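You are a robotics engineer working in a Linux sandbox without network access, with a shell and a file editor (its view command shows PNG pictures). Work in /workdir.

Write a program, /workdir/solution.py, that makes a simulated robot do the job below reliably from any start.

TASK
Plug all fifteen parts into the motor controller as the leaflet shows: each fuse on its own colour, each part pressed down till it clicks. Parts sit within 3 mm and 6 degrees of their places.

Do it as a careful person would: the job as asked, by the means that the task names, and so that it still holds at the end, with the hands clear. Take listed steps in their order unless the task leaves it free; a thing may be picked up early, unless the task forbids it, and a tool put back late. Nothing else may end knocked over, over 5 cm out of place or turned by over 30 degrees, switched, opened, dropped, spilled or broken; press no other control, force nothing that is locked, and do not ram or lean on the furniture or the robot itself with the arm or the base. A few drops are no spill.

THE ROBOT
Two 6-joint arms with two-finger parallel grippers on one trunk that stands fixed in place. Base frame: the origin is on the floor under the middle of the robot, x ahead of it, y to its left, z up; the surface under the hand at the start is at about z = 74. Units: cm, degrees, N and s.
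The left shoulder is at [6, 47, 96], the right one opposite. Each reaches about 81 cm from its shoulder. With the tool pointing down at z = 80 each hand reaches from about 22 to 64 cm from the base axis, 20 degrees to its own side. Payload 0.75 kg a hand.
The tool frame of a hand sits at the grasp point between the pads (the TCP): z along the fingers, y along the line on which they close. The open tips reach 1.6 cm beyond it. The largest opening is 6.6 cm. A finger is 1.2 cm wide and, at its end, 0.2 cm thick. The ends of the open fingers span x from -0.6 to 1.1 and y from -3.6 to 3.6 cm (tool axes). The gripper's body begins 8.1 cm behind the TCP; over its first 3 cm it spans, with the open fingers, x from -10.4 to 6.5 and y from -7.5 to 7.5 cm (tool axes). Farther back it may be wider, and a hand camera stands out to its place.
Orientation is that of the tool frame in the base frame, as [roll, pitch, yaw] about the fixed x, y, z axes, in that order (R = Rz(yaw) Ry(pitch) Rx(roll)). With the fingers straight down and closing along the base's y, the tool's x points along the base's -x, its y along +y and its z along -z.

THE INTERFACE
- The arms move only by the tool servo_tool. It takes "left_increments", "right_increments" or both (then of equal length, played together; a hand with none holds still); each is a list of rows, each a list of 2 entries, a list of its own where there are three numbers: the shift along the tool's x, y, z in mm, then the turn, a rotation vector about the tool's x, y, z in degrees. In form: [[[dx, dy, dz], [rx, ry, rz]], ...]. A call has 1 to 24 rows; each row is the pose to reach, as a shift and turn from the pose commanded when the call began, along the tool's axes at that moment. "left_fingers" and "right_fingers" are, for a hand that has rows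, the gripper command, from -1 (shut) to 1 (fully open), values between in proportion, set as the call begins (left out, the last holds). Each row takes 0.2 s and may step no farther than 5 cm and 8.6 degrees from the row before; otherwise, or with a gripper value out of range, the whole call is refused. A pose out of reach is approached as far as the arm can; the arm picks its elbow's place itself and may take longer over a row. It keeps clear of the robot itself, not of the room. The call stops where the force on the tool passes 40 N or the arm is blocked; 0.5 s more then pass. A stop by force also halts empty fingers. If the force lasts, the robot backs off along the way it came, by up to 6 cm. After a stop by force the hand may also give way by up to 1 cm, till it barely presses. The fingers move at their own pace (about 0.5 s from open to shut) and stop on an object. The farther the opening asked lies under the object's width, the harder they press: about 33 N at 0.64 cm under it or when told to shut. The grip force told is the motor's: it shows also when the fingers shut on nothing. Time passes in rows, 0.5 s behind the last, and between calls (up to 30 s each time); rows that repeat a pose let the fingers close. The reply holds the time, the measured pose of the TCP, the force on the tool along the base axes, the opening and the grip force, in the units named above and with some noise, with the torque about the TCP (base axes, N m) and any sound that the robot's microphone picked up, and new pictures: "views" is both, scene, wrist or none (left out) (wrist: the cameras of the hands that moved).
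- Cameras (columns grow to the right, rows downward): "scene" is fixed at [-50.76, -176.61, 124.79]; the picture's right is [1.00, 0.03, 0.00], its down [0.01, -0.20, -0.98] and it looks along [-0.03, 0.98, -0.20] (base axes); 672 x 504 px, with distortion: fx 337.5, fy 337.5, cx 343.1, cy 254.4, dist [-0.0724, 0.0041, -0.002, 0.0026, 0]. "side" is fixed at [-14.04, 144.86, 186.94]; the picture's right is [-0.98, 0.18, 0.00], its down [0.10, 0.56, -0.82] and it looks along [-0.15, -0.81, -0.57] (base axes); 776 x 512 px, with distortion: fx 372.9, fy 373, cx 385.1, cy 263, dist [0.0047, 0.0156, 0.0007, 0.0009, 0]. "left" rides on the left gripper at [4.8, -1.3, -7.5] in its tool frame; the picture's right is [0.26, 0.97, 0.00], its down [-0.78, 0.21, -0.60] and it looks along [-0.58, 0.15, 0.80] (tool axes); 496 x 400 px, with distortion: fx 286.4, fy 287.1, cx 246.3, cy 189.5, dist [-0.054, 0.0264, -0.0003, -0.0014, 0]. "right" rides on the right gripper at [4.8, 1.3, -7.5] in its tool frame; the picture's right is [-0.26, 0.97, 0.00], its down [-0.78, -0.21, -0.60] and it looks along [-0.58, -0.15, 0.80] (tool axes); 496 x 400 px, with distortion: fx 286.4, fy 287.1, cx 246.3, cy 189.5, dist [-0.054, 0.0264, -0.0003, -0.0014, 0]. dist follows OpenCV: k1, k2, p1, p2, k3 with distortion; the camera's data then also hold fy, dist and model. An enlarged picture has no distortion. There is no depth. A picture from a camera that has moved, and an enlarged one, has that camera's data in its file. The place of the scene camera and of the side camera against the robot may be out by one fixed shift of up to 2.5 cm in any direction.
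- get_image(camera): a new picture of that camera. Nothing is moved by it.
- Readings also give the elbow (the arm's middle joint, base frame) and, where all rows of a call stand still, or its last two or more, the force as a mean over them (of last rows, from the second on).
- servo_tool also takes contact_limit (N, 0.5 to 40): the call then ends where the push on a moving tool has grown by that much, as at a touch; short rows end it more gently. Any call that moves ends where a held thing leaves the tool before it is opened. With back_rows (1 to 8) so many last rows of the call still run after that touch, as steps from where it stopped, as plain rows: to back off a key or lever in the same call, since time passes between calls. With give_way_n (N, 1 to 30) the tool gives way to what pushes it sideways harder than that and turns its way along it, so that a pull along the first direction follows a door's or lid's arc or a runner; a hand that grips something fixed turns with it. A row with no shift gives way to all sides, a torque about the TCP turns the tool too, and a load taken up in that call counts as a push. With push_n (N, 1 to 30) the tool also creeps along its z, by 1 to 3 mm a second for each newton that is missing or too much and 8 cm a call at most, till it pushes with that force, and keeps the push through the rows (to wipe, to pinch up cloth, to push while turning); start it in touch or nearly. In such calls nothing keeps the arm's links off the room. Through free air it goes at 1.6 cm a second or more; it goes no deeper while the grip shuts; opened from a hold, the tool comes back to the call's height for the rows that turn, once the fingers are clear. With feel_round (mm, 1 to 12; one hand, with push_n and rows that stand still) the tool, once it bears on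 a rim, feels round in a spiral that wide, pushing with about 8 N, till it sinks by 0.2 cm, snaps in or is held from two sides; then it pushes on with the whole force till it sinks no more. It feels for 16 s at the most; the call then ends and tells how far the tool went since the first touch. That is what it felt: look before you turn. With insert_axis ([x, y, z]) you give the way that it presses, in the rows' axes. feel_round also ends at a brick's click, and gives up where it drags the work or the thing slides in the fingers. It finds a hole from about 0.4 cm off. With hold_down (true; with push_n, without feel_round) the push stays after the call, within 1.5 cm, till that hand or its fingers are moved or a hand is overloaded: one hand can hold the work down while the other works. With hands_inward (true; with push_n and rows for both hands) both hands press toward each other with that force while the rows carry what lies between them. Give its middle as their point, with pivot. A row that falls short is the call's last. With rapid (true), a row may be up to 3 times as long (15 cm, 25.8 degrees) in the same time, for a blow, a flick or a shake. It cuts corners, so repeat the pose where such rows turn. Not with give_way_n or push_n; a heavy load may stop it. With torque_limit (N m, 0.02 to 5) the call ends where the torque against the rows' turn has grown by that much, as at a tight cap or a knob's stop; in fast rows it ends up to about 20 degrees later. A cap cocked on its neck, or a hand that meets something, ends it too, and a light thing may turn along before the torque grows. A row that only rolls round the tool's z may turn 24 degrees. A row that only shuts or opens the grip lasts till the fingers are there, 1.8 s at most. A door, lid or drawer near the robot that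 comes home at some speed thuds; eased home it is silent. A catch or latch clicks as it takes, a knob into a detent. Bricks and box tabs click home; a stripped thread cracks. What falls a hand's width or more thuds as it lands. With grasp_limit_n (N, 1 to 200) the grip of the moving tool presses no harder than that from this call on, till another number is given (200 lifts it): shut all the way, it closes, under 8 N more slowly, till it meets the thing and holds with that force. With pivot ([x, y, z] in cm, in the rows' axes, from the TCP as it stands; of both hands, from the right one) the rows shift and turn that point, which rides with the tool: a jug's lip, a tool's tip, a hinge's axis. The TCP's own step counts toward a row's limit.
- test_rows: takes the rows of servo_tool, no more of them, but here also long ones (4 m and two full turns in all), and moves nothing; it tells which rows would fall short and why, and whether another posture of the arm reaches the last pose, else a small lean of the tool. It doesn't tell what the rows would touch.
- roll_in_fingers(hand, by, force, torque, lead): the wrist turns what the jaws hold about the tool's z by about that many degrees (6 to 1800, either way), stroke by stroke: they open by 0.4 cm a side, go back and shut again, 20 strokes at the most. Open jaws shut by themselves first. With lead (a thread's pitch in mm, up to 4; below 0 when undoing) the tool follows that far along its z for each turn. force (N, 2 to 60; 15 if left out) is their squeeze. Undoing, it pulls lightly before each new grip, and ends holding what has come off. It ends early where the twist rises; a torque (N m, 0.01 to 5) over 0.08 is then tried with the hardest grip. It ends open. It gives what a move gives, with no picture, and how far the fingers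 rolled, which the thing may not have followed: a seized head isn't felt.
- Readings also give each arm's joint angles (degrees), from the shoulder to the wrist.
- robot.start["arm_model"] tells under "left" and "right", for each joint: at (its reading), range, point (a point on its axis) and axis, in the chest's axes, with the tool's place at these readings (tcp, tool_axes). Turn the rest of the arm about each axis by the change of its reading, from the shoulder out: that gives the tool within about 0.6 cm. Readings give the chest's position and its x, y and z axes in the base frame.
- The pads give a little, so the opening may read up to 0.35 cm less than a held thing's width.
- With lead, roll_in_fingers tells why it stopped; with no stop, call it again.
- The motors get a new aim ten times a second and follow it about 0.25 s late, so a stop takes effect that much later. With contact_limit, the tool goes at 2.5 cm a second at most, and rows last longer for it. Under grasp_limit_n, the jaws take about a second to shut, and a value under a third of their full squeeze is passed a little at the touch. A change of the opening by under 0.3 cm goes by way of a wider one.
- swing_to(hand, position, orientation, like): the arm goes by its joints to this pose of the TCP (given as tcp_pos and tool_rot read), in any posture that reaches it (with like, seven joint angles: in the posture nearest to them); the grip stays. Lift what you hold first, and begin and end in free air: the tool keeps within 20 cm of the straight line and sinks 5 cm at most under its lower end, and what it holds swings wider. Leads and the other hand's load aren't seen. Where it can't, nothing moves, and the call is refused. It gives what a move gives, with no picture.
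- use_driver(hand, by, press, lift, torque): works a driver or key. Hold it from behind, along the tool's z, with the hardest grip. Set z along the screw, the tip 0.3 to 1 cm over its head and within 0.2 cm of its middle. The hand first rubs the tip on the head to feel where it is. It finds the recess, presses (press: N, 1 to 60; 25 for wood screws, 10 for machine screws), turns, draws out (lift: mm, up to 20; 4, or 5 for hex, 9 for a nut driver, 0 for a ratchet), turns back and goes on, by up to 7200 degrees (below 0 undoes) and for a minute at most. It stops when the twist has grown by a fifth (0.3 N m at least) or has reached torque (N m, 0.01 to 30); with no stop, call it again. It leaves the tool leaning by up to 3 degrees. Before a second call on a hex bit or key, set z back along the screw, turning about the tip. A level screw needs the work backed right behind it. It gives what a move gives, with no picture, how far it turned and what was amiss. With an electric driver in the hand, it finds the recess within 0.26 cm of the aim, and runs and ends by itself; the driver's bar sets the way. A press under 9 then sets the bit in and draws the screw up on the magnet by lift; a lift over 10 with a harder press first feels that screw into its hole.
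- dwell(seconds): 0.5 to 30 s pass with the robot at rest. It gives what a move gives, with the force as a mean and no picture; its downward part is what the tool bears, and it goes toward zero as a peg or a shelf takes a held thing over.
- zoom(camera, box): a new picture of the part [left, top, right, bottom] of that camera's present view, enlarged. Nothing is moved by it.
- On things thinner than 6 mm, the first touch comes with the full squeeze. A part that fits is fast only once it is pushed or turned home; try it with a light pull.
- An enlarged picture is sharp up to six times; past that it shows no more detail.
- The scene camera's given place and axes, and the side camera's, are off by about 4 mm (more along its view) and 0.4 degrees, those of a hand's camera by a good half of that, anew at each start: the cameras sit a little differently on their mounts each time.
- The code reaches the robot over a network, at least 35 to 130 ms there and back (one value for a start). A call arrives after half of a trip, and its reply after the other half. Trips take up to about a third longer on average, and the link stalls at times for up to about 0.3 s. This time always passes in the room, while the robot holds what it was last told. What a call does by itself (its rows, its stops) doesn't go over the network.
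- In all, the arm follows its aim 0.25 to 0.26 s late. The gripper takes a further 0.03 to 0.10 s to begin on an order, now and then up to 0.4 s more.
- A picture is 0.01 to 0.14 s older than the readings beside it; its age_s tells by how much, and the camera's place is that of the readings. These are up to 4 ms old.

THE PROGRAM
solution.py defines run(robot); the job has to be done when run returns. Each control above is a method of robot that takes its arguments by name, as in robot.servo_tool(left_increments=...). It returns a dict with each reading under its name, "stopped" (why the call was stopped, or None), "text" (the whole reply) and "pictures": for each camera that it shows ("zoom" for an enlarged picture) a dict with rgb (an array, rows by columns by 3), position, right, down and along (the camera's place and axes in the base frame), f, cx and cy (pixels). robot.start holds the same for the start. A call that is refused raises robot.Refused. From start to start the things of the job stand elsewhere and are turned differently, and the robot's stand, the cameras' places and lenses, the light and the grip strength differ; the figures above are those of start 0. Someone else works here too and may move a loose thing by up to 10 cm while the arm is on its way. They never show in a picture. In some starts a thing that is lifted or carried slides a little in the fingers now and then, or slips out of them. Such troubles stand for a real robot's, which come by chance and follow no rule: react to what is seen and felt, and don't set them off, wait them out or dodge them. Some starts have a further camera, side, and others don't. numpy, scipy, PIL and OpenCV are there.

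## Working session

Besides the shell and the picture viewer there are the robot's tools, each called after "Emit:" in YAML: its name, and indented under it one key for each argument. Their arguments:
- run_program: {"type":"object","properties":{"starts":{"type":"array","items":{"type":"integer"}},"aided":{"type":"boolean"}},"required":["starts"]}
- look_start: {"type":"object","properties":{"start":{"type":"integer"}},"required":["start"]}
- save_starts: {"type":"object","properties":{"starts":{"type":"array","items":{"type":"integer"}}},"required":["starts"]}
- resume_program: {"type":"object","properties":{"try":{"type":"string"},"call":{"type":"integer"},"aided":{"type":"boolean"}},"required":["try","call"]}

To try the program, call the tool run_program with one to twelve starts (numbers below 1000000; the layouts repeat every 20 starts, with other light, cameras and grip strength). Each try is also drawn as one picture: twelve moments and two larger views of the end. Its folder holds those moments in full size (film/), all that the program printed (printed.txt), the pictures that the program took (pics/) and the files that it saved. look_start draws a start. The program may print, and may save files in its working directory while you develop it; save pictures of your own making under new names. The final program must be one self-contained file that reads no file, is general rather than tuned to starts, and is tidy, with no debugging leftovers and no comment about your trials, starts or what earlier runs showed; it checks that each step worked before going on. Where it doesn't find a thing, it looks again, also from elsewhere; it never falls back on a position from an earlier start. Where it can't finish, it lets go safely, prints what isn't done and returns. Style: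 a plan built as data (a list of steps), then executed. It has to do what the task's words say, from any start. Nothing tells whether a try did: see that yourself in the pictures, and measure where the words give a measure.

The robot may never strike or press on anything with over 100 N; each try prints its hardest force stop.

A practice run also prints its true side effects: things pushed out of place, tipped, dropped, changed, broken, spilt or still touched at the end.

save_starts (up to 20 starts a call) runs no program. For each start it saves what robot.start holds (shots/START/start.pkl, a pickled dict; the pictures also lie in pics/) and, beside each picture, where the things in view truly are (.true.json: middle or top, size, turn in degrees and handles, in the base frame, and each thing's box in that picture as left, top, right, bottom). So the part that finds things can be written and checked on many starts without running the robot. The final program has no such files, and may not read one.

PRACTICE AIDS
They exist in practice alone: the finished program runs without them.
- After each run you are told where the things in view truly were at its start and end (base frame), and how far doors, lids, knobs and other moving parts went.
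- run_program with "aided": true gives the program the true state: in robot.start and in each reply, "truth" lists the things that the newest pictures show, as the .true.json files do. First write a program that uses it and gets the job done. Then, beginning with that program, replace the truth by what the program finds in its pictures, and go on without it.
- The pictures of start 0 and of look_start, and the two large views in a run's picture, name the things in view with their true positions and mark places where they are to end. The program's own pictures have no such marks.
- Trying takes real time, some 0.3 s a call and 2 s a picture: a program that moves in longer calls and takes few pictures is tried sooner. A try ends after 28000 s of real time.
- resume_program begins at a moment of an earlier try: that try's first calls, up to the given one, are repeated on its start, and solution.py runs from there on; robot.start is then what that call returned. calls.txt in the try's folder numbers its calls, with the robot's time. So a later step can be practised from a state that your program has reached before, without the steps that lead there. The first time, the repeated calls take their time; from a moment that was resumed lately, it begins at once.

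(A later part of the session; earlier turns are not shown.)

```bash
cd /workdir && cat src/c_vision.py
```

```text
# ---------------------------------------------------------------------------
# Vision: draw the model as a camera would see it, and fit its edges to the picture
# ---------------------------------------------------------------------------

NEAR = 0.8
SWEEP_FROM = 26
UNLIKE = 12.0


def tones(rgb):
    """Colours, scaled so that light and shade count for little."""
    logs = np.log(np.asarray(rgb, np.float32) + 20)
    brightness = logs.mean(-1, keepdims=True)
    return (logs - brightness) / 0.13 + brightness / 0.55


def unlikeness(tones_a, tones_b):
    return np.minimum(np.sum((tones_a - tones_b) ** 2, -1), UNLIKE)


class View:
    """An undistorted picture, the pose of its camera, and the items that were in the hands at the time."""

    def __init__(self, picture, camera):
        self.smooth = cv2.GaussianBlur(picture["rgb"].astype(np.float32), (0, 0), 0.8)
        self.height, self.width = self.smooth.shape[:2]
        self.f = picture["f"]
        self.centre = np.array([picture["cx"], picture["cy"]])
        self.camera = camera
        self.foreground = []

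    def around(self, point, radius):
        """The part of the view that shows a ball; None if its middle is out of sight."""
        local = apply(inverse(self.camera), point)
        if local[2] < NEAR or not self.inside(self.pixels(local)):
            return None
        half = radius * self.f / local[2] + 12
        left, top = np.maximum(self.pixels(local) - half, 0).astype(int)
        right, bottom = (self.pixels(local) + half).astype(int)
        part = copy(self)
        part.smooth, part.centre = self.smooth[top:bottom, left:right], self.centre - [left, top]
        part.height, part.width = part.smooth.shape[:2]
        return part

    def shrunk(self, factor):
        small = copy(self)
        small.smooth = cv2.resize(self.smooth, None, fx=factor, fy=factor, interpolation=cv2.INTER_AREA)
        small.f, small.centre = self.f * factor, (self.centre + 0.5) * factor - 0.5
        small.height, small.width = small.smooth.shape[:2]
        return small

    def pixels(self, local):
        return local[..., :2] / local[..., 2:] * self.f + self.centre

    def project(self, points):
        return self.pixels(apply(inverse(self.camera), points))

    def on_level(self, pixels, z):
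        """Where the rays through these pixels meet the level plane at z."""
        flat = (np.asarray(pixels, float) - self.centre) / self.f
        rays = np.concatenate([flat, np.ones_like(flat[..., :1])], -1) @ self.camera[:3, :3].T
        return self.camera[:3, 3] + rays * (z - self.camera[2, 3]) / np.minimum(rays[..., 2:], -1e-6)

    def inside(self, pixels, margin=0):
        return np.all((pixels >= margin) & (pixels <= [self.width - 1 - margin, self.height - 1 - margin]), -1)


def clipped(corners):
    """The part of a polygon that lies in front of the camera."""
    result = []
    for a, b in zip(corners, np.roll(corners, -1, 0)):
        if a[2] >= NEAR:
            result.append(a)
        if (a[2] >= NEAR) != (b[2] >= NEAR):
            result.append(a + (b - a) * (NEAR - a[2]) / (b[2] - a[2]))
    return np.array(result)


class Drawing:
    """Which face of which item shows at each pixel of a view. An item is (shape, pose)."""

    def __init__(self, view, items):
        self.view, self.items = view, items
        self.face = np.full((view.height, view.width), -1, np.int32)
        self.nearness = np.zeros(self.face.shape, np.float32)
        self.offsets = np.r_[0, np.cumsum([len(shape.colours) for shape, _ in items])]
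        self.colours = np.vstack([shape.colours for shape, _ in items] + [[np.nan] * 3])
        self.planes = np.zeros((len(self.colours), 3))
        self.columns = ((np.arange(view.width) - view.centre[0]) / view.f).astype(np.float32)
        self.rows = ((np.arange(view.height) - view.centre[1]) / view.f).astype(np.float32)[:, None]
        for (shape, frame), offset in zip(items, self.offsets):
            self._draw(shape, inverse(view.camera) @ frame, offset)
        self.gain = self._gain()
        self.colours = np.minimum(self.colours * self.gain, 255)

    def _draw(self, shape, local, offset):
        view, first = self.view, shape.first
        points = apply(local, shape.points)
        normals = shape.normals @ local[:3, :3].T
        distance = np.sum(normals * points[first[:-1]], 1)
        pixels = view.pixels(np.c_[points[:, :2], np.maximum(points[:, 2], 1e-3)])
        cut = np.minimum.reduceat(points[:, 2], first[:-1]) < NEAR
        ahead = np.maximum.reduceat(points[:, 2], first[:-1]) > NEAR
        within = np.all((np.maximum.reduceat(pixels, first[:-1]) >= 0)
                        & (np.minimum.reduceat(pixels, first[:-1]) < [view.width, view.height]), 1)
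        for face in np.flatnonzero((distance < -1e-3) & ahead & (within | cut)):
            span = slice(first[face], first[face + 1])
            outline = view.pixels(clipped(points[span])) if cut[face] else pixels[span]
            left, top = np.maximum(np.floor(outline.min(0)), 0).astype(int)
            right, bottom = np.minimum(np.ceil(outline.max(0)) + 1, [view.width, view.height]).astype(int)
            if left >= right or top >= bottom:
                continue
            mask = np.zeros((bottom - top, right - left), np.uint8)
            cv2.fillPoly(mask, [np.round((outline - [left, top]) * 16).astype(np.int32)], 1, shift=4)
            plane = self.planes[offset + face] = normals[face] / distance[face]
            a, b, c = plane.astype(np.float32)
            nearness = a * self.columns[left:right] + (b * self.rows[top:bottom] + c)
            nearness = np.minimum(nearness, np.float32(1 / max(points[span, 2].min(), NEAR)))
            shows = (nearness > self.nearness[top:bottom, left:right]) & mask.view(bool)
            np.copyto(self.nearness[top:bottom, left:right], nearness, where=shows)
            np.copyto(self.face[top:bottom, left:right], offset + face, where=shows)

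    def _gain(self):
        """The picture's brightness and colour cast against the model's colours."""
        drawn = self.colours[self.face[::6, ::6]].reshape(-1, 3)
        usable = drawn.sum(1) > 150
        if usable.sum() < 20:
            return np.ones(3)
        return np.median(self.view.smooth[::6, ::6].reshape(-1, 3)[usable] / drawn[usable], 0)

    def mask(self, item):
        return (self.face >= self.offsets[item]) & (self.face < self.offsets[item + 1])

    def misfit(self):
        """How unlike the picture each pixel is; not a number where the model gives no colour."""
        return unlikeness(tones(self.view.smooth), tones(cv2.GaussianBlur(self.colours[self.face], (5, 5), 1.4)))

    def face_at(self, pixels):
        at = np.round(pixels).astype(int)
        return self.face[at[:, 1], at[:, 0]]

    def edge_points(self, item, spacing):
        """Points on the item's visible edges: places, normals in the picture, colour steps."""
        view, (shape, frame), offset = self.view, self.items[item], self.offsets[item]
        points = apply(inverse(view.camera) @ frame, shape.points)
        edges = np.flatnonzero(self.planes[offset + shape.face_of].any(1))
        start, end = points[edges], points[shape.next[edges]]
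        ahead = np.maximum(start[:, 2], end[:, 2]) > NEAR + 0.1
        edges, start, end = edges[ahead], start[ahead], end[ahead]
        for near, far in ((start, end), (end, start)):
            cut = near[:, 2] < NEAR
            near[cut] += (far[cut] - near[cut]) * (NEAR - near[cut, 2:]) / (far[cut, 2:] - near[cut, 2:])
        along = view.pixels(end) - view.pixels(start)
        counts = (length(along) / spacing).astype(int)
        edge = np.repeat(np.arange(len(edges)), counts)
        share = ((np.arange(len(edge)) - np.repeat(np.cumsum(counts) - counts, counts) + 1) / (counts[edge] + 1))
        share = share * start[edge, 2] / (share * start[edge, 2] + (1 - share) * end[edge, 2])
        local = start[edge] + (end[edge] - start[edge]) * share[:, None]
        keep = view.inside(view.pixels(local), 6)
        edge, local = edge[keep], local[keep]
        pixels = view.pixels(local)
        normals = along[edge][:, ::-1] * [-1, 1] / length(along[edge])[:, None]
        own = offset + shape.face_of[edges[edge]]
        other = self.face_at(pixels + 1.6 * normals)
        behind = np.sum(self.planes[other] * local, 1)
        steps = self.colours[other] - self.colours[own]
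        keep = (self.face_at(pixels - 1.6 * normals) == own) & (behind < 1.0001) & (length(steps) > 12)
        return apply(view.camera, local[keep]), normals[keep], steps[keep]


class Edges:
    """Edge points of the model, each with the likeliest matching edges in the picture."""

    def __init__(self, drawing, movers, reach, spacing):
        view = self.view = drawing.view
        found = [drawing.edge_points(item, spacing) for item in movers]
        self.points, self.normals, steps = (np.vstack(part) for part in zip(*found))
        self.pixels = view.project(self.points)
        self.offsets = self.scores = np.zeros((len(self.points), 1))
        self.weights = np.minimum(length(steps) / 70, 1)
        if len(self.points):
            (self._sweep if reach >= SWEEP_FROM else self._search)(steps, reach)

    def _sweep(self, steps, reach):
        """Shift all points together over the picture, and take the shift at which most of them meet edges."""
        small = cv2.GaussianBlur(self.view.smooth, (0, 0), 2.0)[::2, ::2]
        slopes = np.concatenate(np.gradient(small, axis=(1, 0)), -1)
        half = reach // 2
        slopes = np.pad(slopes / (length(slopes)[..., None] + 6), ((half, half), (half, half), (0, 0)))
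        patterns = (self.normals[:, :, None] * unit(steps)[:, None]).reshape(-1, 6) * self.weights[:, None]
        some = slice(None, None, len(patterns) // 400 + 1)
        total = sum(np.maximum(slopes[row:row + 2 * half + 1, column:column + 2 * half + 1] @ pattern, 0) ** 2
                    for (column, row), pattern in zip(np.round(self.pixels[some] / 2).astype(int),
                                                      patterns[some].astype(np.float32)))
        shifts = np.stack(np.meshgrid(*[np.arange(-half, half + 1) * 2] * 2), -1)
        best = shifts.reshape(-1, 2)[np.argmax(total * (1 - 0.15 * length(shifts) / reach))]
        self.offsets = (self.normals @ best)[:, None]
        self.scores = np.ones_like(self.offsets)

    def _search(self, steps, reach):
        """Look along each point's normal for steps of the expected colour."""
        offsets = np.arange(-reach - 3, reach + 4)
        lines = self.pixels[:, None] + self.normals[:, None] * offsets[:, None]
        sideways = self.normals[:, None, ::-1] * [1, -1]
        profile = np.mean([cv2.remap(self.view.smooth, (lines + side * sideways).astype(np.float32), None,
                                     cv2.INTER_LINEAR, borderMode=cv2.BORDER_REPLICATE)
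                           for side in (-1.5, 0, 1.5)], 0)
        size = length(steps)[:, None]
        change = profile[:, 2:] - profile[:, :-2]
        slope = np.einsum("ntc,nc->nt", change, steps / size)
        before, at, after = slope[:, 1:-3], slope[:, 2:-2], slope[:, 3:-1]
        wide = profile[:, 5:-1] - profile[:, 1:-5]
        likeness = np.clip((before + after) / (length(wide) + 1), 0, 1) ** 4
        scores = np.clip((before + after - 4) / (0.5 * size), 0, 1) * likeness * ((at > before) & (at >= after))
        peaks = offsets[3:-3] + 0.5 * (after - before) / np.maximum(2 * at - before - after, 1e-3)
        best = np.argsort(-scores, 1)[:, :4]
        self.scores = np.take_along_axis(scores, best, 1)
        self.offsets = np.where(self.scores > 0, np.take_along_axis(peaks, best, 1), 0)

    def match(self, motion, anchor, blur):
        """After a motion: each point's miss in pixels, its match, and its slope per twist at the anchor."""
        camera = self.view.camera
        points = apply(motion, self.points)
        local = apply(inverse(camera), points)
        misses = self.offsets - np.sum((self.view.pixels(local) - self.pixels) * self.normals, 1)[:, None]
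        chances = self.scores * np.exp(-0.5 * (misses / blur) ** 2)
        total = chances.sum(1)
        inward = -np.sum(self.normals * local[:, :2], 1) / local[:, 2]
        slope = np.c_[self.normals, inward] * self.view.f / local[:, 2:] @ camera[:3, :3].T @ anchor[:3, :3]
        slope = np.c_[slope, np.cross(apply(inverse(anchor), points), slope)]
        return (chances * misses).sum(1) / (total + 1e-9), total / (total + 0.15) * 1.15, slope


@dataclass
class Fit:
    motion: np.ndarray
    score: float
    points: int
    information: np.ndarray


def align(scenes, movers, anchor, freedom, reaches=(10, 4), spacing=5):
    """Find the rigid motion that lays some items' edges on those in the pictures.

    scenes: (view, items) pairs; movers: the items that move; freedom: covariance of the
    motion in the anchor's frame; reaches: how many pixels are searched, pass by pass.
    """
    prior = np.linalg.inv(freedom)
    twist, score, count, information = np.zeros(6), 0.0, 0, prior
    motion = np.eye(4)
    for reach in reaches:
        undo = inverse(motion)
        sets = [Edges(Drawing(view, [(shape, motion @ frame if i in movers else frame)
                                     for i, (shape, frame) in enumerate(items)]), movers, reach, spacing)
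                for view, items in scenes]
        weights = np.concatenate([edges.weights for edges in sets])
        count = len(weights)
        if count < 8:
            return Fit(np.eye(4), 0.0, count, prior)
        sharpest = 20.0 if reach >= SWEEP_FROM else 1.0
        for blur in np.r_[np.geomspace(reach * 0.6, sharpest, 4 + int(reach / sharpest) // 2), sharpest, sharpest]:
            matches = [edges.match(motion @ undo, anchor @ shift(*twist[:3]), blur) for edges in sets]
            misses, match, slope = (np.concatenate(part) for part in zip(*matches))
            weighted = slope.T * (match * weights / blur ** 2)
            information = weighted @ slope + prior
            step = np.linalg.solve(information, weighted @ misses - prior @ twist)
            twist = to_twist(moved(from_twist(twist), step))
            motion = anchor @ from_twist(twist) @ inverse(anchor)
        score = float(np.minimum(match, 1) @ weights / weights.sum())
    return Fit(motion, score, count, information)
```

```bash
cd /workdir && cat src/e_world.py src/f_grasps.py
```

```text
# ---------------------------------------------------------------------------
# What is known of the bench
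# ---------------------------------------------------------------------------

BOARD_ABOVE_FLOOR = 76.4
ON_SURFACE = spread((0.4, 0.4, 0.02), (0.3, 0.3, 6))
FALLEN = spread(0.4, 12)
IN_FOAM = spread((0.4, 0.4, 0.02), (0.3, 0.3, 0.4))


@dataclass(eq=False)
class Part:
    """A part that has been seen. It has no pose while it is held, and a socket once it has clicked."""
    kind: Kind
    pose: np.ndarray
    socket: Socket = None

    def middle(self):
        return apply(self.pose, self.kind.middle)


@dataclass
class Sighting:
    """A part's pose as fitted to pictures: how well its edges match, and how ill its colours."""
    pose: np.ndarray
    edges: float = 0.0
    misfit: float = UNLIKE

    @property
    def merit(self):
        return self.edges - self.misfit / UNLIKE


def surface(points):
    """The height of the board, a pad, the mat or the table under points."""
    height = np.full(np.shape(points)[:-1], TABLE_Z)
    for (x, y, *size), z in LEVELS:
        height[np.all(np.abs(np.asarray(points)[..., :2] - [x, y]) < np.divide(size, 2), -1)] = z
    return height


def rectangles(view, mask, z, size):
    """Poses of the level patches in a mask that may be rectangles of a size, the likeliest first."""
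    mask = cv2.morphologyEx(mask.astype(np.uint8), cv2.MORPH_OPEN, np.ones((3, 3)))
    mask = cv2.morphologyEx(mask, cv2.MORPH_CLOSE, np.ones((5, 5)))
    found = []
    for outline in cv2.findContours(mask, cv2.RETR_EXTERNAL, cv2.CHAIN_APPROX_SIMPLE)[0]:
        middle, sides, angle = cv2.minAreaRect(view.on_level(outline[:, 0], z)[:, :2].astype(np.float32))
        for sides, yaw in ((sides, angle), (sides[::-1], angle + 90)):
            misfit = np.abs(np.divide(sides, size) - 1).max()
            if misfit < 0.3:
                found.append((misfit, shift(*middle) @ turn("z", (yaw + 90) % 180 - 90)))
    return [frame for _, frame in sorted(found, key=lambda entry: entry[0])]


def hues(view):
    """The shares of red, green and blue at each pixel."""
    rgb = view.smooth + 8
    return np.moveaxis(rgb / rgb.sum(-1, keepdims=True), -1, 0)


def find_mount(hand, view):
    """Correct the camera's place on the hand by the outline of the fingers."""
    scene = hand.fingers() + [(BACKDROP, view.camera)]
    fit = align([(view, scene)], [0, 1], view.camera, spread(0.15, 0.1), (24, 14, 5), 4)
    if fit.score > 0.4:
        view.camera = inverse(fit.motion) @ view.camera
        hand.mount = inverse(hand.tool()) @ view.camera


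def find_board(hand, view):
    """Set up a hand's calibration from the board in a view that was taken in the robot's frame."""
    red, green, blue = hues(view)
    trials = []
    for frame in rectangles(view, green > np.maximum(red, blue) + 0.06, BOARD_ABOVE_FLOOR, BOARD_SIZE)[:2]:
        for yaw in (0, 180):
            board = frame @ shift(z=BOARD_ABOVE_FLOOR) @ turn("z", yaw)
            scene = [(BOARD, board), (TRAY, board)] + hand.fingers()
            fit = align([(view, scene)], [0, 1], board, spread(2, 4), (24, 12, 6, 3), 3)
            trials.append((fit.score, fit.motion @ board))
    score, board = max(trials, key=lambda trial: trial[0], default=(0, None))
    if score < 0.63:
        return False
    seen = inverse(board) @ hand.tool()
    hand.calibration = Calibration(hand.chain, shift(*board[:2, 3], BOARD_ABOVE_FLOOR) @ turn("z", heading(board)))
    hand.calibration.update(hand.angles(), seen, spread(0.7, 0.9))
    return True


def attitudes(kind):
    """Rotations about 22 degrees apart that cover all the ways in which a part can lie."""
    ups = []
    for up in unit(np.array([np.subtract(corner, 2) for corner in np.ndindex(5, 5, 5) if corner != (2, 2, 2)])):
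        if all(apply(turn("z", twin), up) @ other < 0.98 for other in ups for twin in kind.twins):
            ups.append(up)
    tips = [pose(Rotation.align_vectors([UP], [up])[0].as_matrix()) for up in ups]
    return [turn("z", yaw) @ tip for tip in tips for yaw in np.arange(0, 360, 22.5)]


class ColourMatch:
    """How much better than the known scene each of a part's colours explains each pixel of a view."""

    def __init__(self, kind, view, items):
        self.kind, self.view = kind, view
        drawing = Drawing(view, items + view.foreground)
        strange = np.nan_to_num(np.where(drawing.face < 0, 5, drawing.misfit()))
        in_sight = drawing.face < drawing.offsets[len(items)]
        self.gains = {colour: (strange - unlikeness(tones(view.smooth), tones(np.minimum(colour * drawing.gain, 255))))
                      .astype(np.float32) * in_sight for colour in {colour for _, colour in kind.faces if colour}}

    def spots(self):
        """The places of the patches that have the part's own colour, the clearest first."""
        view = self.view
        evidence = np.maximum(np.maximum(*(self.gains[colour] for colour in self.kind.colours)) - 2, 0)
        evidence = cv2.morphologyEx(evidence, cv2.MORPH_OPEN, np.ones((3, 3)))
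        size = 0.5 * self.kind.radius * view.f / length(view.on_level(view.centre, 0) - view.camera[:3, 3])
        evidence = cv2.GaussianBlur(evidence, (0, 0), size) - 2 * cv2.GaussianBlur(evidence, (0, 0), 3 * size)
        rows, columns = np.nonzero((evidence == cv2.dilate(evidence, np.ones((9, 9)))) & (evidence > 0.05))
        pixels = np.c_[columns, rows][np.argsort(-evidence[rows, columns])]
        spots = view.on_level(pixels, surface(view.on_level(pixels, 0))[:, None] + 0.5)
        return spots[view.inside(pixels, 3) & np.all(np.abs(spots[:, :2]) < [24, 36], 1)]

    def slide(self, guess):
        """Shift a pose along the level to where its colours fit best. Gives the gain and the pose."""
        view, middle = self.view, apply(guess, self.kind.middle)
        faces = Drawing(view, [(self.kind.shape, guess)]).face
        left, top, width, height = cv2.boundingRect((faces >= 0).astype(np.uint8))
        if not width:
            return 0.0, guess
        faces = faces[top:top + height, left:left + width]
        colours = [colour for _, colour in self.kind.faces] + [None]
        total = sum(cv2.matchTemplate(gain, np.float32([each == colour for each in colours])[faces], cv2.TM_CCORR)
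                    for colour, gain in self.gains.items())
        _, best, _, corner = cv2.minMaxLoc(total)
        return best, shift(*(view.on_level(view.project(middle) + corner - [left, top], middle[2]) - middle)) @ guess


class Bench:
    """The kit and its parts. The board can slide on the tray, so the hands go by one of them at a time."""

    def __init__(self, hands):
        self.hands, self.parts = hands, []
        self.landmark, self.calibrations = None, {}

    def go_by(self, landmark):
        """Take the board or the tray as the frame of all poses. Each hand has a calibration for either."""
        self.landmark = landmark
        for hand in self.hands:
            hand.calibration = self.calibrations.setdefault((hand, landmark), deepcopy(hand.calibration))

    def standing(self, without=None):
        return [part for part in self.parts if part is not without and part.pose is not None]

    def items(self, without=None):
        return [(BOARD, np.eye(4)), (TRAY, np.eye(4))] + [(part.kind.shape, part.pose) for part in self.standing(without)]

    def fingers(self):
        return [item for hand in self.hands for item in hand.fingers()]

    def gaps(self, points, without=None):
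        """How far points are from the sockets, from the parts and from what lies under them."""
        gaps = points[:, 2] - surface(points)
        for shape, frame in [(socket.shape, np.eye(4)) for socket in SOCKETS.values()] + self.items(without)[2:]:
            local = apply(inverse(frame), points)
            gaps = np.minimum(gaps, np.maximum(shape.low - local, local - shape.high).max(1) - 0.1)
        return gaps

    def register(self, hand, view, reach=50):
        """Find from a view where the hand is, and teach its calibration. Tells whether the view fits."""
        angles = hand.angles()
        freedom = hand.calibration.predict(angles)
        tool = hand.tool()
        view.camera = tool @ hand.mount
        scene = self.items() + self.fingers() + [(each.part.kind.shape, each.held()) for each in self.hands if each.part]
        movers = [i for i, shape in enumerate((BOARD, TRAY)) if self.landmark in (None, shape)]
        fit = align([(view, scene)], movers, tool, freedom, (reach, 12, 4))
        if fit.score > 0.5:
            hand.calibration.update(angles, inverse(fit.motion) @ tool, np.linalg.inv(fit.information))
            view.camera = hand.tool() @ hand.mount
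        view.foreground = self.fingers()
        return fit.score > 0.5 or fit.points < 60

    def sight(self, kind, guess, views, freedom, without=None, axes=None, reaches=(10, 4)):
        """Fit a part's pose to views, from a guess."""
        middle = apply(guess, kind.middle)
        crops = [view.around(middle, kind.radius + 1) for view in views]
        others = self.items(without)
        scenes = [(crop, [(kind.shape, guess)] + others + crop.foreground) for crop in crops if crop]
        if not scenes:
            return Sighting(guess)
        fit = align(scenes, [0], pose(axes, middle), freedom, reaches, 3)
        found = fit.motion @ guess
        drawings = [Drawing(crop, [(kind.shape, found)] + items[1:]) for crop, items in scenes]
        misfits = np.concatenate([drawing.misfit()[drawing.mask(0)] for drawing in drawings])
        misfits = misfits[~np.isnan(misfits)]
        return Sighting(found, fit.score, misfits.mean()) if len(misfits) > 40 else Sighting(guess)

    def find(self, kind, views, fallen=False):
        """The best sighting of a part that is not yet known: as packed in the foam, or lying in any way."""
        best = Sighting(None)
        for view in views:
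            for spot in ColourMatch(kind, view, self.items()).spots()[:3]:
                crop = view.around(spot, 2 * kind.radius)
                match = ColourMatch(kind, crop.shrunk(min(90 / max(crop.width, crop.height), 1)), self.items())
                guesses = [shift(*(spot - apply(attitude, kind.middle))[:2],
                                 surface(spot) - apply(attitude, kind.shape.points)[:, 2].min()) @ attitude
                           for attitude in attitudes(kind)] if fallen else [shift(*spot[:2], PAD_Z - kind.in_foam)]
                for _, guess in sorted(map(match.slide, guesses), key=lambda entry: -entry[0])[:12]:
                    sighting = self.sight(kind, guess, views, FALLEN if fallen else IN_FOAM)
                    best = max(best, sighting, key=lambda each: each.merit)
                if best.merit > 0.4:
                    return best
        return best


# ---------------------------------------------------------------------------
# Grasps
# ---------------------------------------------------------------------------

TIP_Z, TIP_X = 1.6, (-0.11, 0.89)
FINGER_ROOM = 1.6
STEEPEST = 57


def hand_points(opening):
    """Points on the hand's outside, in the tool frame, and the gap that each has to keep."""
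    fingers = [(x, side * (opening / 2 + y), TIP_Z - 6 * s) for s in np.linspace(0, 1, 13) for side in (1, -1)
               for x in np.linspace(TIP_X[0] - 2.1 * s, TIP_X[1] + 1.5 * s, 4) for y in (0.55 * s, 0.15 + 2.5 * s)]
    camera = [(x, y, z) for x, z in ((2.9, -4.8), (5.8, -6.8)) for y in np.linspace(-3, 3, 7)]
    body = [(x, y, -8.1) for x in np.linspace(-10.4, 6.5, 12) for y in np.linspace(-7.5, 7.5, 13)]
    points = np.array(fingers + camera + body)
    return points, np.minimum(0.1 * (TIP_Z - points[:, 2]), 0.6) - 0.05


class Grasp:
    """A way for a hand to hold a part: across a direction, with the tool leaning by an angle from the part's top."""

    def __init__(self, hand, kind, yaw, tilt):
        self.hand, self.kind, self.yaw, self.tilt = hand, kind, yaw, tilt
        self.flat = yaw % 90 == 0
        self.tool = shift(*kind.middle) @ pointing(yaw, tilt) @ shift(-np.mean(TIP_X), 0, -1)

    @property
    def width(self):
        return np.ptp(self.kind.shape.points @ self.tool[:3, 1])

    def cost(self, place):
        """How awkward this grasp is with the part at a place; infinite if it is impossible."""
        tool = place @ self.tool
        lean = np.arccos(np.clip(-tool[2, 2], -1, 1)) / DEG
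        if lean > STEEPEST or abs(tool[2, 1]) > 0.6:
            return np.inf
        unusual = 2 * self.kind.body[0] * abs(np.sin(self.yaw * DEG))
        return (((lean - 25) / 18) ** 2 + 20 * tool[2, 1] ** 2 + 2 * (tool[2, 0] > 0) + unusual
                + max(self.hand.strain(tool), self.hand.strain(shift(z=3) @ tool)))

    def fit(self, bench, places, seat=None):
        """Slide the fingers to where they hold most of the part. Tells whether the hand is then clear everywhere."""
        size_x, size_y, low, high = self.kind.body
        half = self.flat * (size_y if self.yaw % 180 else size_x) / 2
        along, up = (grid.ravel() for grid in np.meshgrid(np.linspace(-1, 1, 21), np.linspace(low, high, 7)))
        attitude = pointing(self.yaw, self.tilt)
        contacts = apply(inverse(attitude) @ turn("z", self.yaw), np.c_[along * half, 0 * along, up])
        steps = np.arange(-1.5, 1.51, 0.05)
        slides = np.stack(np.meshgrid(steps, [0], steps), -1).reshape(-1, 3) + (inverse(attitude) @ self.tool)[:3, 3]
        x, _, z = np.moveaxis(contacts - slides[:, None], -1, 0)
        within = np.minimum(0.55 - np.abs(x - np.mean(TIP_X)), np.minimum(z, TIP_Z - z))
        overlap = np.clip(0.5 + within / 0.3, 0, 1) @ (1 - 0.3 * along ** 2) / len(along)
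        floors = [(place, surface(apply(place, self.kind.middle))) for place in places]
        if seat is not None:
            floors.append((np.eye(4), self.kind.floor if self.yaw % 180 != 90 else max(self.kind.floor, low)))
        for frame, floor in floors:
            for corner in TIP_X:
                overlap[apply(frame @ attitude, slides + [corner, 0, TIP_Z])[:, 2] < floor - 0.02] = 0
        self.tool = attitude @ shift(*slides[np.argmax(overlap)])
        return overlap.max() > 0.15

    def clear(self, bench, part, place):
        points, needs = hand_points(self.width + FINGER_ROOM)
        return np.all(bench.gaps(apply(place @ self.tool, points), part) > needs)


def grasps_at(hands, kind, place):
    """The grasps that are possible with the part at a place, each with its cost."""
    grasps = [Grasp(hand, kind, hold + flip, tilt) for hand in hands for hold in kind.holds for flip in (0, 180)
              for tilt in range(-175, 181, 5)
              if (place @ pointing(hold + flip, tilt))[2, 2] < -np.cos(STEEPEST * DEG)]
    costs = [grasp.cost(place) for grasp in grasps]
    return [(cost, grasp) for cost, grasp in zip(costs, grasps) if cost < np.inf]


def best_grasp(bench, part, start, options, goal, plugging):
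    """Of the grasps at a start, the best that also works at a goal, and its cost."""
    ranked = sorted(((cost + grasp.cost(goal), grasp) for cost, grasp in options), key=lambda entry: entry[0])
    for cost, grasp in ranked:
        if cost == np.inf:
            break
        grasp = copy(grasp)
        fits = grasp.fit(bench, [start], goal) if plugging else grasp.fit(bench, [start, goal])
        if fits and grasp.clear(bench, part, start) and grasp.clear(bench, part, goal):
            return cost, grasp
    return np.inf, None


def next_move(bench, part, socket):
    """The grasp with which to take a part, and where to: its seat, or a free spot from which it can get there."""
    kind = part.kind
    options = grasps_at(bench.hands, kind, part.pose)
    _, grasp = best_grasp(bench, part, part.pose, options, socket.seat, True)
    if grasp:
        return grasp, socket.seat
    spot = shift(-BOARD_SIZE[0] / 2 - 2.8, 0, MAT_Z)
    routes = []
    for yaw in range(0, 360, 30):
        place = spot @ turn("z", yaw)
        there, grasp = best_grasp(bench, part, part.pose, options, place, False)
        if grasp:
            onward, _ = best_grasp(bench, part, place, grasps_at(bench.hands, kind, place), socket.seat, True)
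            routes.append((there + onward, grasp, place))
    cost, grasp, place = min(routes, key=lambda route: route[0], default=(np.inf, None, None))
    if cost == np.inf:
        raise Trouble(f"there is no way to take the {kind.name}")
    return grasp, place
```

```bash
cd /workdir && cat dev/harness.py dev/e9.py dev/e5.py dev/mk.sh dev/sum.sh dev/ed.py dev/fake.py; cat dev/lib.py; cat dev/insp.py
```

```text
# ---- development harness ----
import pickle, time, traceback, builtins
np.set_printoptions(precision=2, suppress=True, linewidth=220)
LOG=[]; NOTES=[]; OUT=['out.txt']; HOOK={}
def print(*a,**k):
    if OUT[0]:
        with open(OUT[0],'a') as f: builtins.print(*a,file=f,**k)
class Spy:
    def __init__(s, robot): s._r=robot; s.start=robot.start; s.Refused=robot.Refused; LOG.append(('start',{},robot.start))
    def __getattr__(s, name):
        def call(**k):
            r=getattr(s._r,name)(**k); keep=dict(r)
            if name=='zoom': keep['pictures']={'zoom':{a:b for a,b in r['pictures']['zoom'].items() if a!='rgb'}}
            LOG.append((name,k,keep))
            extra=[l for l in r['text'].split('\n') if l and not l.startswith(('t:','left_','right_','chest','truth')) and 'joints allow' not in l and 'f, cx' not in l and '.png' not in l]
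            if (extra and name!='zoom') or r['stopped'] or 'heard' in r: print('   #',len(LOG)-1,name,'t',r.get('t'),'|',' / '.join(extra)[:400])
            return r
        return call
def note(**k): NOTES.append(dict(k,call=len(LOG)-1))
def tw(t): return np.r_[t[:3],np.asarray(t[3:])/DEG]
def wrap(owner,name,after=None,before=None):
    inner=getattr(owner,name) if owner else globals()[name]
    def outer(*a,**k):
        b=before(*a,**k) if before else None
        r=inner(*a,**k)
        if after: after(r,b,*a,**k)
        if name in HOOK: HOOK[name](r,b,*a,**k)
        return r
    setattr(owner,name,outer) if owner else globals().__setitem__(name,outer)
LAST={}
def N(): return len(LOG)-1
def state(h): return f"F {h.reading('wrist_force')} op {h.reading('opening')} {h.reading('grip_force')}"
wrap(None,'align',lambda r,b,*a,**k:LAST.update(fit=r))
wrap(Hand,'move',lambda r,b,h,*g,**k:print(N(),'  move',h.side[0],h.tool()[:3,3],'miss',tw(difference(h.tool(),g[-1])),state(h),*(['held',tw(to_twist(h.held()))] if h.part else [])))
wrap(Hand,'press',lambda r,b,h,f,*a,**k:print(N(),'  press',h.side[0],f,k,'went',tw(difference(h.tool(),b)),state(h),*(['held',tw(to_twist(h.held()))] if h.part else [])),lambda h,*a,**k:h.tool())
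wrap(Bench,'register',lambda r,b,s,h,v,*a,**k:print(N(),'  reg',h.side[0],'%.2f'%LAST['fit'].score,LAST['fit'].points,tw(difference(h.tool(),b)),'' if r else 'REG-FAILED'),lambda s,h,*a,**k:h.tool())
wrap(Bench,'sight',lambda r,b,s,kind,guess,*a,**k:print(N(),'  sight',kind.name,'%.2f %.1f'%(r.edges,r.misfit),LAST['fit'].points,'at',tw(to_twist(r.pose)),'by',tw(difference(r.pose,guess))))
wrap(None,'find_board',lambda r,b,h,v:print(N(),'board',r))
wrap(None,'next_move',lambda r,b,bench,part,s:print(N(),'==',s.name,'t',bench.hands[0].link.readings['t'],r[0].hand.side,r[0].yaw,r[0].tilt,part.pose[:3,3],'->',r[1][:3,3],round(heading(r[1]))))
wrap(SlotSearch,'blocked_at',lambda r,b,s,o:print(N(),' blocked',o,'aim',s.aim))
wrap(Worker,'press_home',lambda r,b,*a:print(N(),' home',r),lambda w,h,s,c:print(N(),' entered',tw(difference(h.held(),s.seat))))
def which(robot):
    K={(27.7, 8.06, 108.31): 0, (34.35, 69.55, 102.63): 1, (42.4, 75.99, 99.48): 2, (34.09, 8.96, 102.63): 3, (39.23, 13.95, 96.23): 4, (32.46, 13.97, 103.16): 5, (33.84, 9.76, 104.55): 6, (34.44, 69.61, 105.35): 7, (34.51, 69.59, 105.3): 8}
    return K[min(K,key=lambda k:length(np.subtract(k,robot.start['left_tcp_pos'])))]
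experiment=globals().get('run')
def run(robot):
    t0=time.time()
    try: experiment(Spy(robot))
    except Exception: print(traceback.format_exc()); builtins.print(traceback.format_exc()[-300:])
    builtins.print('calls',len(LOG),'real',round(time.time()-t0),'cpu',round(time.process_time()),'clicks',sum('snap' in str(r.get('heard')) for _,_,r in LOG))
    pickle.dump((LOG,NOTES),open('log.pkl','wb'))
def experiment(robot):
    n=which(robot); w=Worker(robot); w.find_kit()
    def insert(hand,socket):
        mouth=shift(z=hand.part.kind.depth)@socket.seat; w.bring(hand,mouth); out=hand.outward(); tan=np.cross(UP,out); A=np.array([out,tan,UP]); wt=w.other(hand)
        print('> q',hand.angles()/DEG,out)
        def see(tag):
            r=difference(hand.held(),mouth); ih=hand.in_hand; b=wt.tool()
            for h in w.hands: h.calibration.loosen(.03)
            w.inspect(hand); v=difference(hand.held(),mouth); F=A@hand.reading('wrist_force')
            f=lambda a:' '.join('%4.1f'%x for x in a)
            print('>',N(),'%-9s'%tag,'read',f(A@r[:3]*10),'| seen',f(A@v[:3]*10),'| rot',f(v[3:]/DEG),'| board',f((A@difference(b,wt.tool())[:3])[:2]*10),'| slip %.1f'%(to_twist(hand.in_hand@inverse(ih))[4]/DEG),'| F',f(F))
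            return v[:3]
        for trial in range(9):
            down,side=[(2.5,1.5),(1.5,1),(4,2.5)][trial%3]
            for force in (0,5,9,13):
                hand.carry(shift(*(.6*UP-.25*out))@mouth,speed=3,force=force*UP)
                if hand.held()[2,3]>mouth[2,3]+.1: break
            see('HOVER %g'%force)
            hand.carry(shift(*(-.1*UP-.13*out))@mouth,speed=1.5)
            hand.slide([0,0,0],-down*UP,1)
            e=see('land %g'%down)
            for k in range(3):
                if e[2]<-.07 or e@out>.08: break
                u=unit(-e*[1,1,0]); hand.slide(-e*[1,1,0]+.06*u,side*u-down*UP); e=see('stroke')
        raise Trouble('done')
    w.insert=insert
    w.plug_in({1:'10 A',2:'DRIVER 1',3:'MOTOR 3',4:'RELAY 1'}[n])
def experiment(robot):
    n=which(robot); w=Worker(robot); w.find_kit()
    print([(p.kind.name,p.pose[:2,3]) for p in w.bench.parts])
    for name in {1:['20 A','TORQUE','10 A'],2:['DRIVER 1','DRIVER 3','DISPLAY'],3:['MOTOR 3','MOTOR 1'],4:['RELAY 1','PROCESSOR']}[n]: w.plug_in(name)
#!/bin/bash
cd /workdir; cat src/[a-z]_*.py dev/harness.py "$@" > solution.py; python3 -m py_compile solution.py && rm -rf __pycache__
#!/bin/bash
# short account of runs
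for d in /workdir/runs/$1_start${2:-*}; do echo "--- $(basename $d)"; grep -E "==|blocked|entered|home|Error|Trouble|FAIL|stopped|TROUBLE|heard" $d/out.txt | grep -v "^    raise\|^<run" | awk '/blocked/{b++;next}{if(b)printf "[%d blocked] ",b;b=0; if($0~/==/)printf "\n"; s=$0; gsub(/ +/," ",s); printf "%s; ",substr(s,1,110)}END{if(b)printf "[%d blocked]",b;print ""}'; done
class Ed:
    def __init__(s,f): s.p='/workdir/'+(f if '/' in f else __import__('glob').glob('src/%s*.py'%f,root_dir='/workdir')[0]); s.s=open(s.p).read()
    def __enter__(s): return s
    def __exit__(s,t,*a):
        if not t: open(s.p,'w').write(s.s)
    def rep(s,a,b):
        assert a in s.s,'missing: '+a
        s.s=s.s.replace(a,b)
    def cut(s,a,b,new=''):
        i=s.s.index(a); j=s.s.index(b,i+1) if b else len(s.s); s.s=s.s[:i]+new+s.s[j:]
# a crude stand-in for the robot, to catch programming errors before a real try
exec(open('/workdir/dev/lib.py').read())
class Fake:
    class Refused(Exception): pass
    def __init__(s):
        s.b=nominal(); s.start=s.b.hands[0].link.robot.start; s.r=s.b.hands[0].link.readings; s.C={h.side:h.read_pose() for h in s.b.hands}; s.q={h.side:h.angles() for h in s.b.hands}
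    def hand(s,side): return s.b.hands[side=='right']
    def go(s,h,T):
        qc=h.chain.backward(T); z=h.chain.slopes(qc)[2]; b=DEAD_BAND+np.abs(z)*DEAD_BAND_PER_LEVER; q=s.q[h.side]=np.clip(s.q[h.side],qc-z*SAG_PER_LEVER-b,qc-z*SAG_PER_LEVER+b); F=h.chain.forward(q)
        s.r.update({h.side+'_tcp_pos':F[:3,3].tolist(),h.side+'_tool_rot':Rotation.from_matrix(F[:3,:3]).as_euler('xyz',degrees=True).tolist(),h.side+'_joint angles':np.insert(q/DEG,2,0).tolist()})
    def swing_to(s,hand,position,orientation):
        s.C[hand]=pose(Rotation.from_euler('xyz',orientation,degrees=True).as_matrix(),position); s.go(s.hand(hand),s.C[hand]); return dict(s.r,text='',stopped=None)
    def servo_tool(s,**k):
        side='left' if 'left_increments' in k else 'right'; h=s.hand(side); C=s.C[side]; out={}
        for a,b in k[side+'_increments']: s.C[side]=C@from_twist(np.r_[np.array(a)/10,np.array(b)*DEG]); s.go(h,s.C[side])
        s.r['t']+=.6+.2*len(k[side+'_increments'])
        if side+'_fingers' in k:
            o=(k[side+'_fingers']+1)*3.3
            if o<.1:
                p=min((p for p in s.b.parts if p.pose is not None),key=lambda p:length(p.middle()-h.tool()[:3,3])); h.part=p; h.in_hand=inverse(h.tool())@p.pose; p.pose=None; y=apply(h.in_hand,p.kind.shape.points)[:,1]; o=np.ptp(y); h.in_hand=shift(y=-(y.min()+y.max())/2)@h.in_hand
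            elif h.part: h.part.pose=h.held(); h.part.pose[2,3]+=.2; h.part=None
            s.r[side+'_opening']=o
        if h.part and abs(h.held()[1,3])<12 and -.6<h.held()[2,3]-h.part.kind.seat_z<0: out['heard']='snap'
        return dict(s.r,text='',stopped=None,**out)
    def zoom(s,camera,box):
        h=s.hand(camera); z=496/(box[2]-box[0]); pic=dict(rgb=np.zeros((400,496,3)),f=h.lens['f']*z,cx=(h.lens['cx']-box[0])*z,cy=(h.lens['cy']-box[1])*z)
        items=s.b.items()+[(fingertips(e.reading('opening')),e.tool()) for e in s.b.hands]+[(e.part.kind.shape,e.held()) for e in s.b.hands if e.part]
        d=Drawing(View(pic,h.tool()@h.mount),items); pic['rgb']=np.nan_to_num(np.vstack([a.colours for a,_ in items]+[[150]*3])[d.face],nan=100).astype(np.uint8)
        return dict(stopped=None,text='',pictures=dict(zoom=pic))
F=Fake(); exec(open('/workdir/dev/harness.py').read()); OUT[0]='/tmp/fake.txt'; open(OUT[0],'w')
if len(sys.argv)>1: exec(open(sys.argv[1]).read()); which=lambda r:int(sys.argv[2])
experiment(Spy(F))
import glob,sys,pickle,time,os
for _f in sorted(glob.glob('/workdir/src/*.py')): exec(compile(open(_f).read(),_f,'exec'))
sys.path.insert(0,'/workdir/dev')
from mont import mont
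from plot import plot
from scipy.optimize import least_squares
from PIL import Image
np.set_printoptions(precision=2,suppress=True,linewidth=200)
def tw(t): return np.r_[t[:3],np.asarray(t[3:])/DEG]
NOM=[(PROCESSOR,49,-24.25),(DISPLAY,63,24.5),(DRIVER,56,26.9),(DRIVER,56,21.6),(DRIVER,56,16.3),(PLUG,63,-17.3),(PLUG,63,-22.6),(PLUG,63,-27.9),(RELAY,49,25),(RELAY,49,17.5),(FUSES['red'],56,-22.6),(FUSES['blue'],56,-27.9),(FUSES['yellow'],56,-17.3),(KNOB,63,17),(KNOB,49,-17.3)]
def rundir(run): return glob.glob(f'/workdir/runs/{run}')[0] if '_start' in run else glob.glob('/workdir/runs/%s_start%s'%tuple(run.split('/')))[0]
class LazyPic(dict):
    def __missing__(s,k): return np.array(Image.open(s['file']).convert('RGB'))
def loadlog(run):
    d=rundir(run); L,N=pickle.load(open(d+'/log.pkl','rb'))
    files=sorted(glob.glob(d+'/pics/*_zoom.png'),key=lambda f:int(os.path.basename(f).split('_')[0])); Z=[r for n,k,r in L if n=='zoom']
    for r,f in zip(Z,files[len(files)-len(Z):] if len(files)>len(Z) else files): r['pictures']['zoom']=LazyPic(r['pictures']['zoom'],file=f)
    return L,N
class Replay:
    class Refused(Exception): pass
    def __init__(s,L): s.L=L; s.start=L[0][2]; s.link=Link(s)
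    def seek(s,i):
        s.i=i; s.link.readings=dict([r for n,k,r in s.L[:i+1] if 'left_tcp_pos' in r][-1])
    def zoom(s,**k): return s.L[s.i][2]
    def zooms(s,side=None): return [i for i,(n,k,r) in enumerate(s.L) if n=='zoom' and side in (None,k['camera'])]
def overlay(view,items,movers=None,scale=1,rot=True,spacing=3,text=None,gamma=0.8):
    d=Drawing(view,items); im=cv2.resize((255*(np.clip(view.smooth,0,255)/255)**gamma).astype(np.uint8),None,fx=scale,fy=scale,interpolation=cv2.INTER_CUBIC)
    for i in (range(len(items)) if movers is None else movers):
        for u in view.project(d.edge_points(i,spacing)[0]):
            u=np.round((u+.5)*scale-.5).astype(int); im[u[1]:u[1]+1+(scale>2),u[0]:u[0]+1+(scale>2)]=(0,255,255) if i else (255,255,0)
    im=np.ascontiguousarray(im[::-1,::-1]) if rot else im
    if text: cv2.putText(im,text,(4,16),0,.55,(0,0,0),3); cv2.putText(im,text,(4,16),0,.55,(255,255,0),1)
    return im
def nominal(run='012/5'):
    R=Replay(loadlog(run)[0]); hands=[Hand(R.link,s) for s in ('left','right')]; b=Bench(hands)
    for h in hands: h.calibration=Calibration(h.chain,shift(55,-.5,76.42))
    b.parts=[Part(k,shift(x-55,y+.5,PAD_Z-k.in_foam)) for k,x,y in NOM]
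    return b
class Player:
    """gives back the logged replies in order"""
    class Refused(Exception): pass
    class End(BaseException): pass
    def __init__(s,L,upto=None): s.L=L; s.start=L[0][2]; s.i=0; s.upto=upto or len(L)-1
    def __getattr__(s,name):
        def call(**k):
            s.i+=1
            if s.i>s.upto: raise Player.End('end')
            n,k0,r=s.L[s.i]
            if n!=name or k.get('camera')!=k0.get('camera') or ('left_increments' in k)!=('left_increments' in k0): raise Player.End(f'diverged at {s.i}: {name} vs {n}')
            return r
        return call
def replay(run,exp,upto=None,hooks={},out='/tmp/replay.txt',src=None):
    """run exp (file) against a logged run. src: the solution.py of that time (default: present src)"""
    import builtins
    G={'__name__':'builtins'}
    if src: exec(compile(open(src).read(),src,'exec'),G)
    else:
        for f in sorted(glob.glob('/workdir/src/*.py'))+['/workdir/dev/harness.py']+([exp] if exp else []): exec(compile(open(f).read(),f,'exec'),G)
    G['OUT'][0]=out; open(out,'w'); G['HOOK'].update({k:(lambda *a,_f=f,**kw:_f(G,*a,**kw)) for k,f in hooks.items()})
    try: G['experiment'](G['Spy'](Player(loadlog(run)[0],upto)))
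    except Player.End as e: builtins.print(run,e)
    except Exception as e: builtins.print(run,repr(e)[:200])
    return G
FIT=[]; _align=align
def align(*a,**k): FIT[:]=[_align(*a,**k)]; return FIT[-1]
def views_of(run,verbose=True,upto=None,parts=False):
    """register all views of a run anew, with the exact landmarks only"""
    L,_=loadlog(run); R=Replay(L); hands=[Hand(R.link,s) for s in ('left','right')]; b=Bench(hands); out=[]; ok=set()
    if parts: b.parts=nominal().parts
    for i in R.zooms():
        if upto and i>upto: break
        R.seek(i); h=hands[L[i][1]['camera']=='right']; v=h.picture()
        if h.side not in ok:
            find_mount(h,v)
            if find_board(h,v): ok.add(h.side)
            else: continue
        t=h.tool(); r=b.register(h,v); f=FIT[-1]
        if verbose: print(run,i,h.side[0],'%.2f'%f.score,f.points,tw(difference(h.tool(),t)))
        out.append((i,h.side,v,f.score))
    return out,b
def obj(cls,d): o=cls.__new__(cls); o.__dict__.update(d); return o
def loadviews(f='/workdir/dev/views.pkl',keep=lambda r,i,s,sc:True):
    out=[]
    for r,i,s,d,sc in pickle.load(open(f,'rb')):
        if keep(r,i,s,sc): v=obj(View,d); v.smooth=v.smooth.astype(np.float32); v.foreground=[(obj(Shape,a),f) for a,f in v.foreground]; out.append((r,i,s,v,sc))
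    return out
exec(open('/workdir/dev/ba.py').read())
def triple(view,items,size=230,text=None):
    d=Drawing(view,items); sc=max(1,round(size/view.width)); R=lambda a:cv2.resize(np.ascontiguousarray(a[::-1,::-1]).astype(np.uint8),(size,size),interpolation=cv2.INTER_NEAREST)
    return [cv2.resize(overlay(view,items,[0],sc,text=text),(size,size)),R(np.nan_to_num(d.colours[d.face])),R(np.repeat(np.nan_to_num(d.misfit())[...,None]*21,3,2))]
# usage: insp.py run call call ...   shows the best in-hand fit at these calls, as that run made it
exec(open('/workdir/dev/lib.py').read())
ims=[]
for arg in sys.argv[1:]:
    run,calls=arg.split(':'); calls=[int(c) for c in calls.split(',')]; S={}
    def insp(G,r,b,s,kind,guess,views,*a,**k):
        n=G['N']()
        if n in calls and r.merit>S.get(n,(-9,))[0]:
            o=[]
            for v in views:
                it=[(kind.shape,r.pose)]+s.items(a[1] if len(a)>1 else None)+v.foreground; c=v.around(apply(r.pose,[0,0,.6]),kind.radius*.9+.5) or v
                im=overlay(c,it,None,scale=3,text='%s %d %.2f'%(run,n,r.edges)); f=480/max(im.shape[:2]); o.append(cv2.resize(im,None,fx=f,fy=f,interpolation=cv2.INTER_AREA) if f<.75 else cv2.resize(im,None,fx=f,fy=f))
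            S[n]=(r.merit,o)
    replay(run,None,upto=max(calls),hooks={'sight':insp},src=rundir(run)+'/solution.py')
    ims+=[i for n in calls for i in S[n][1]]
mont(ims,'/tmp/m.png',4 if len(ims)>4 else 2)
```

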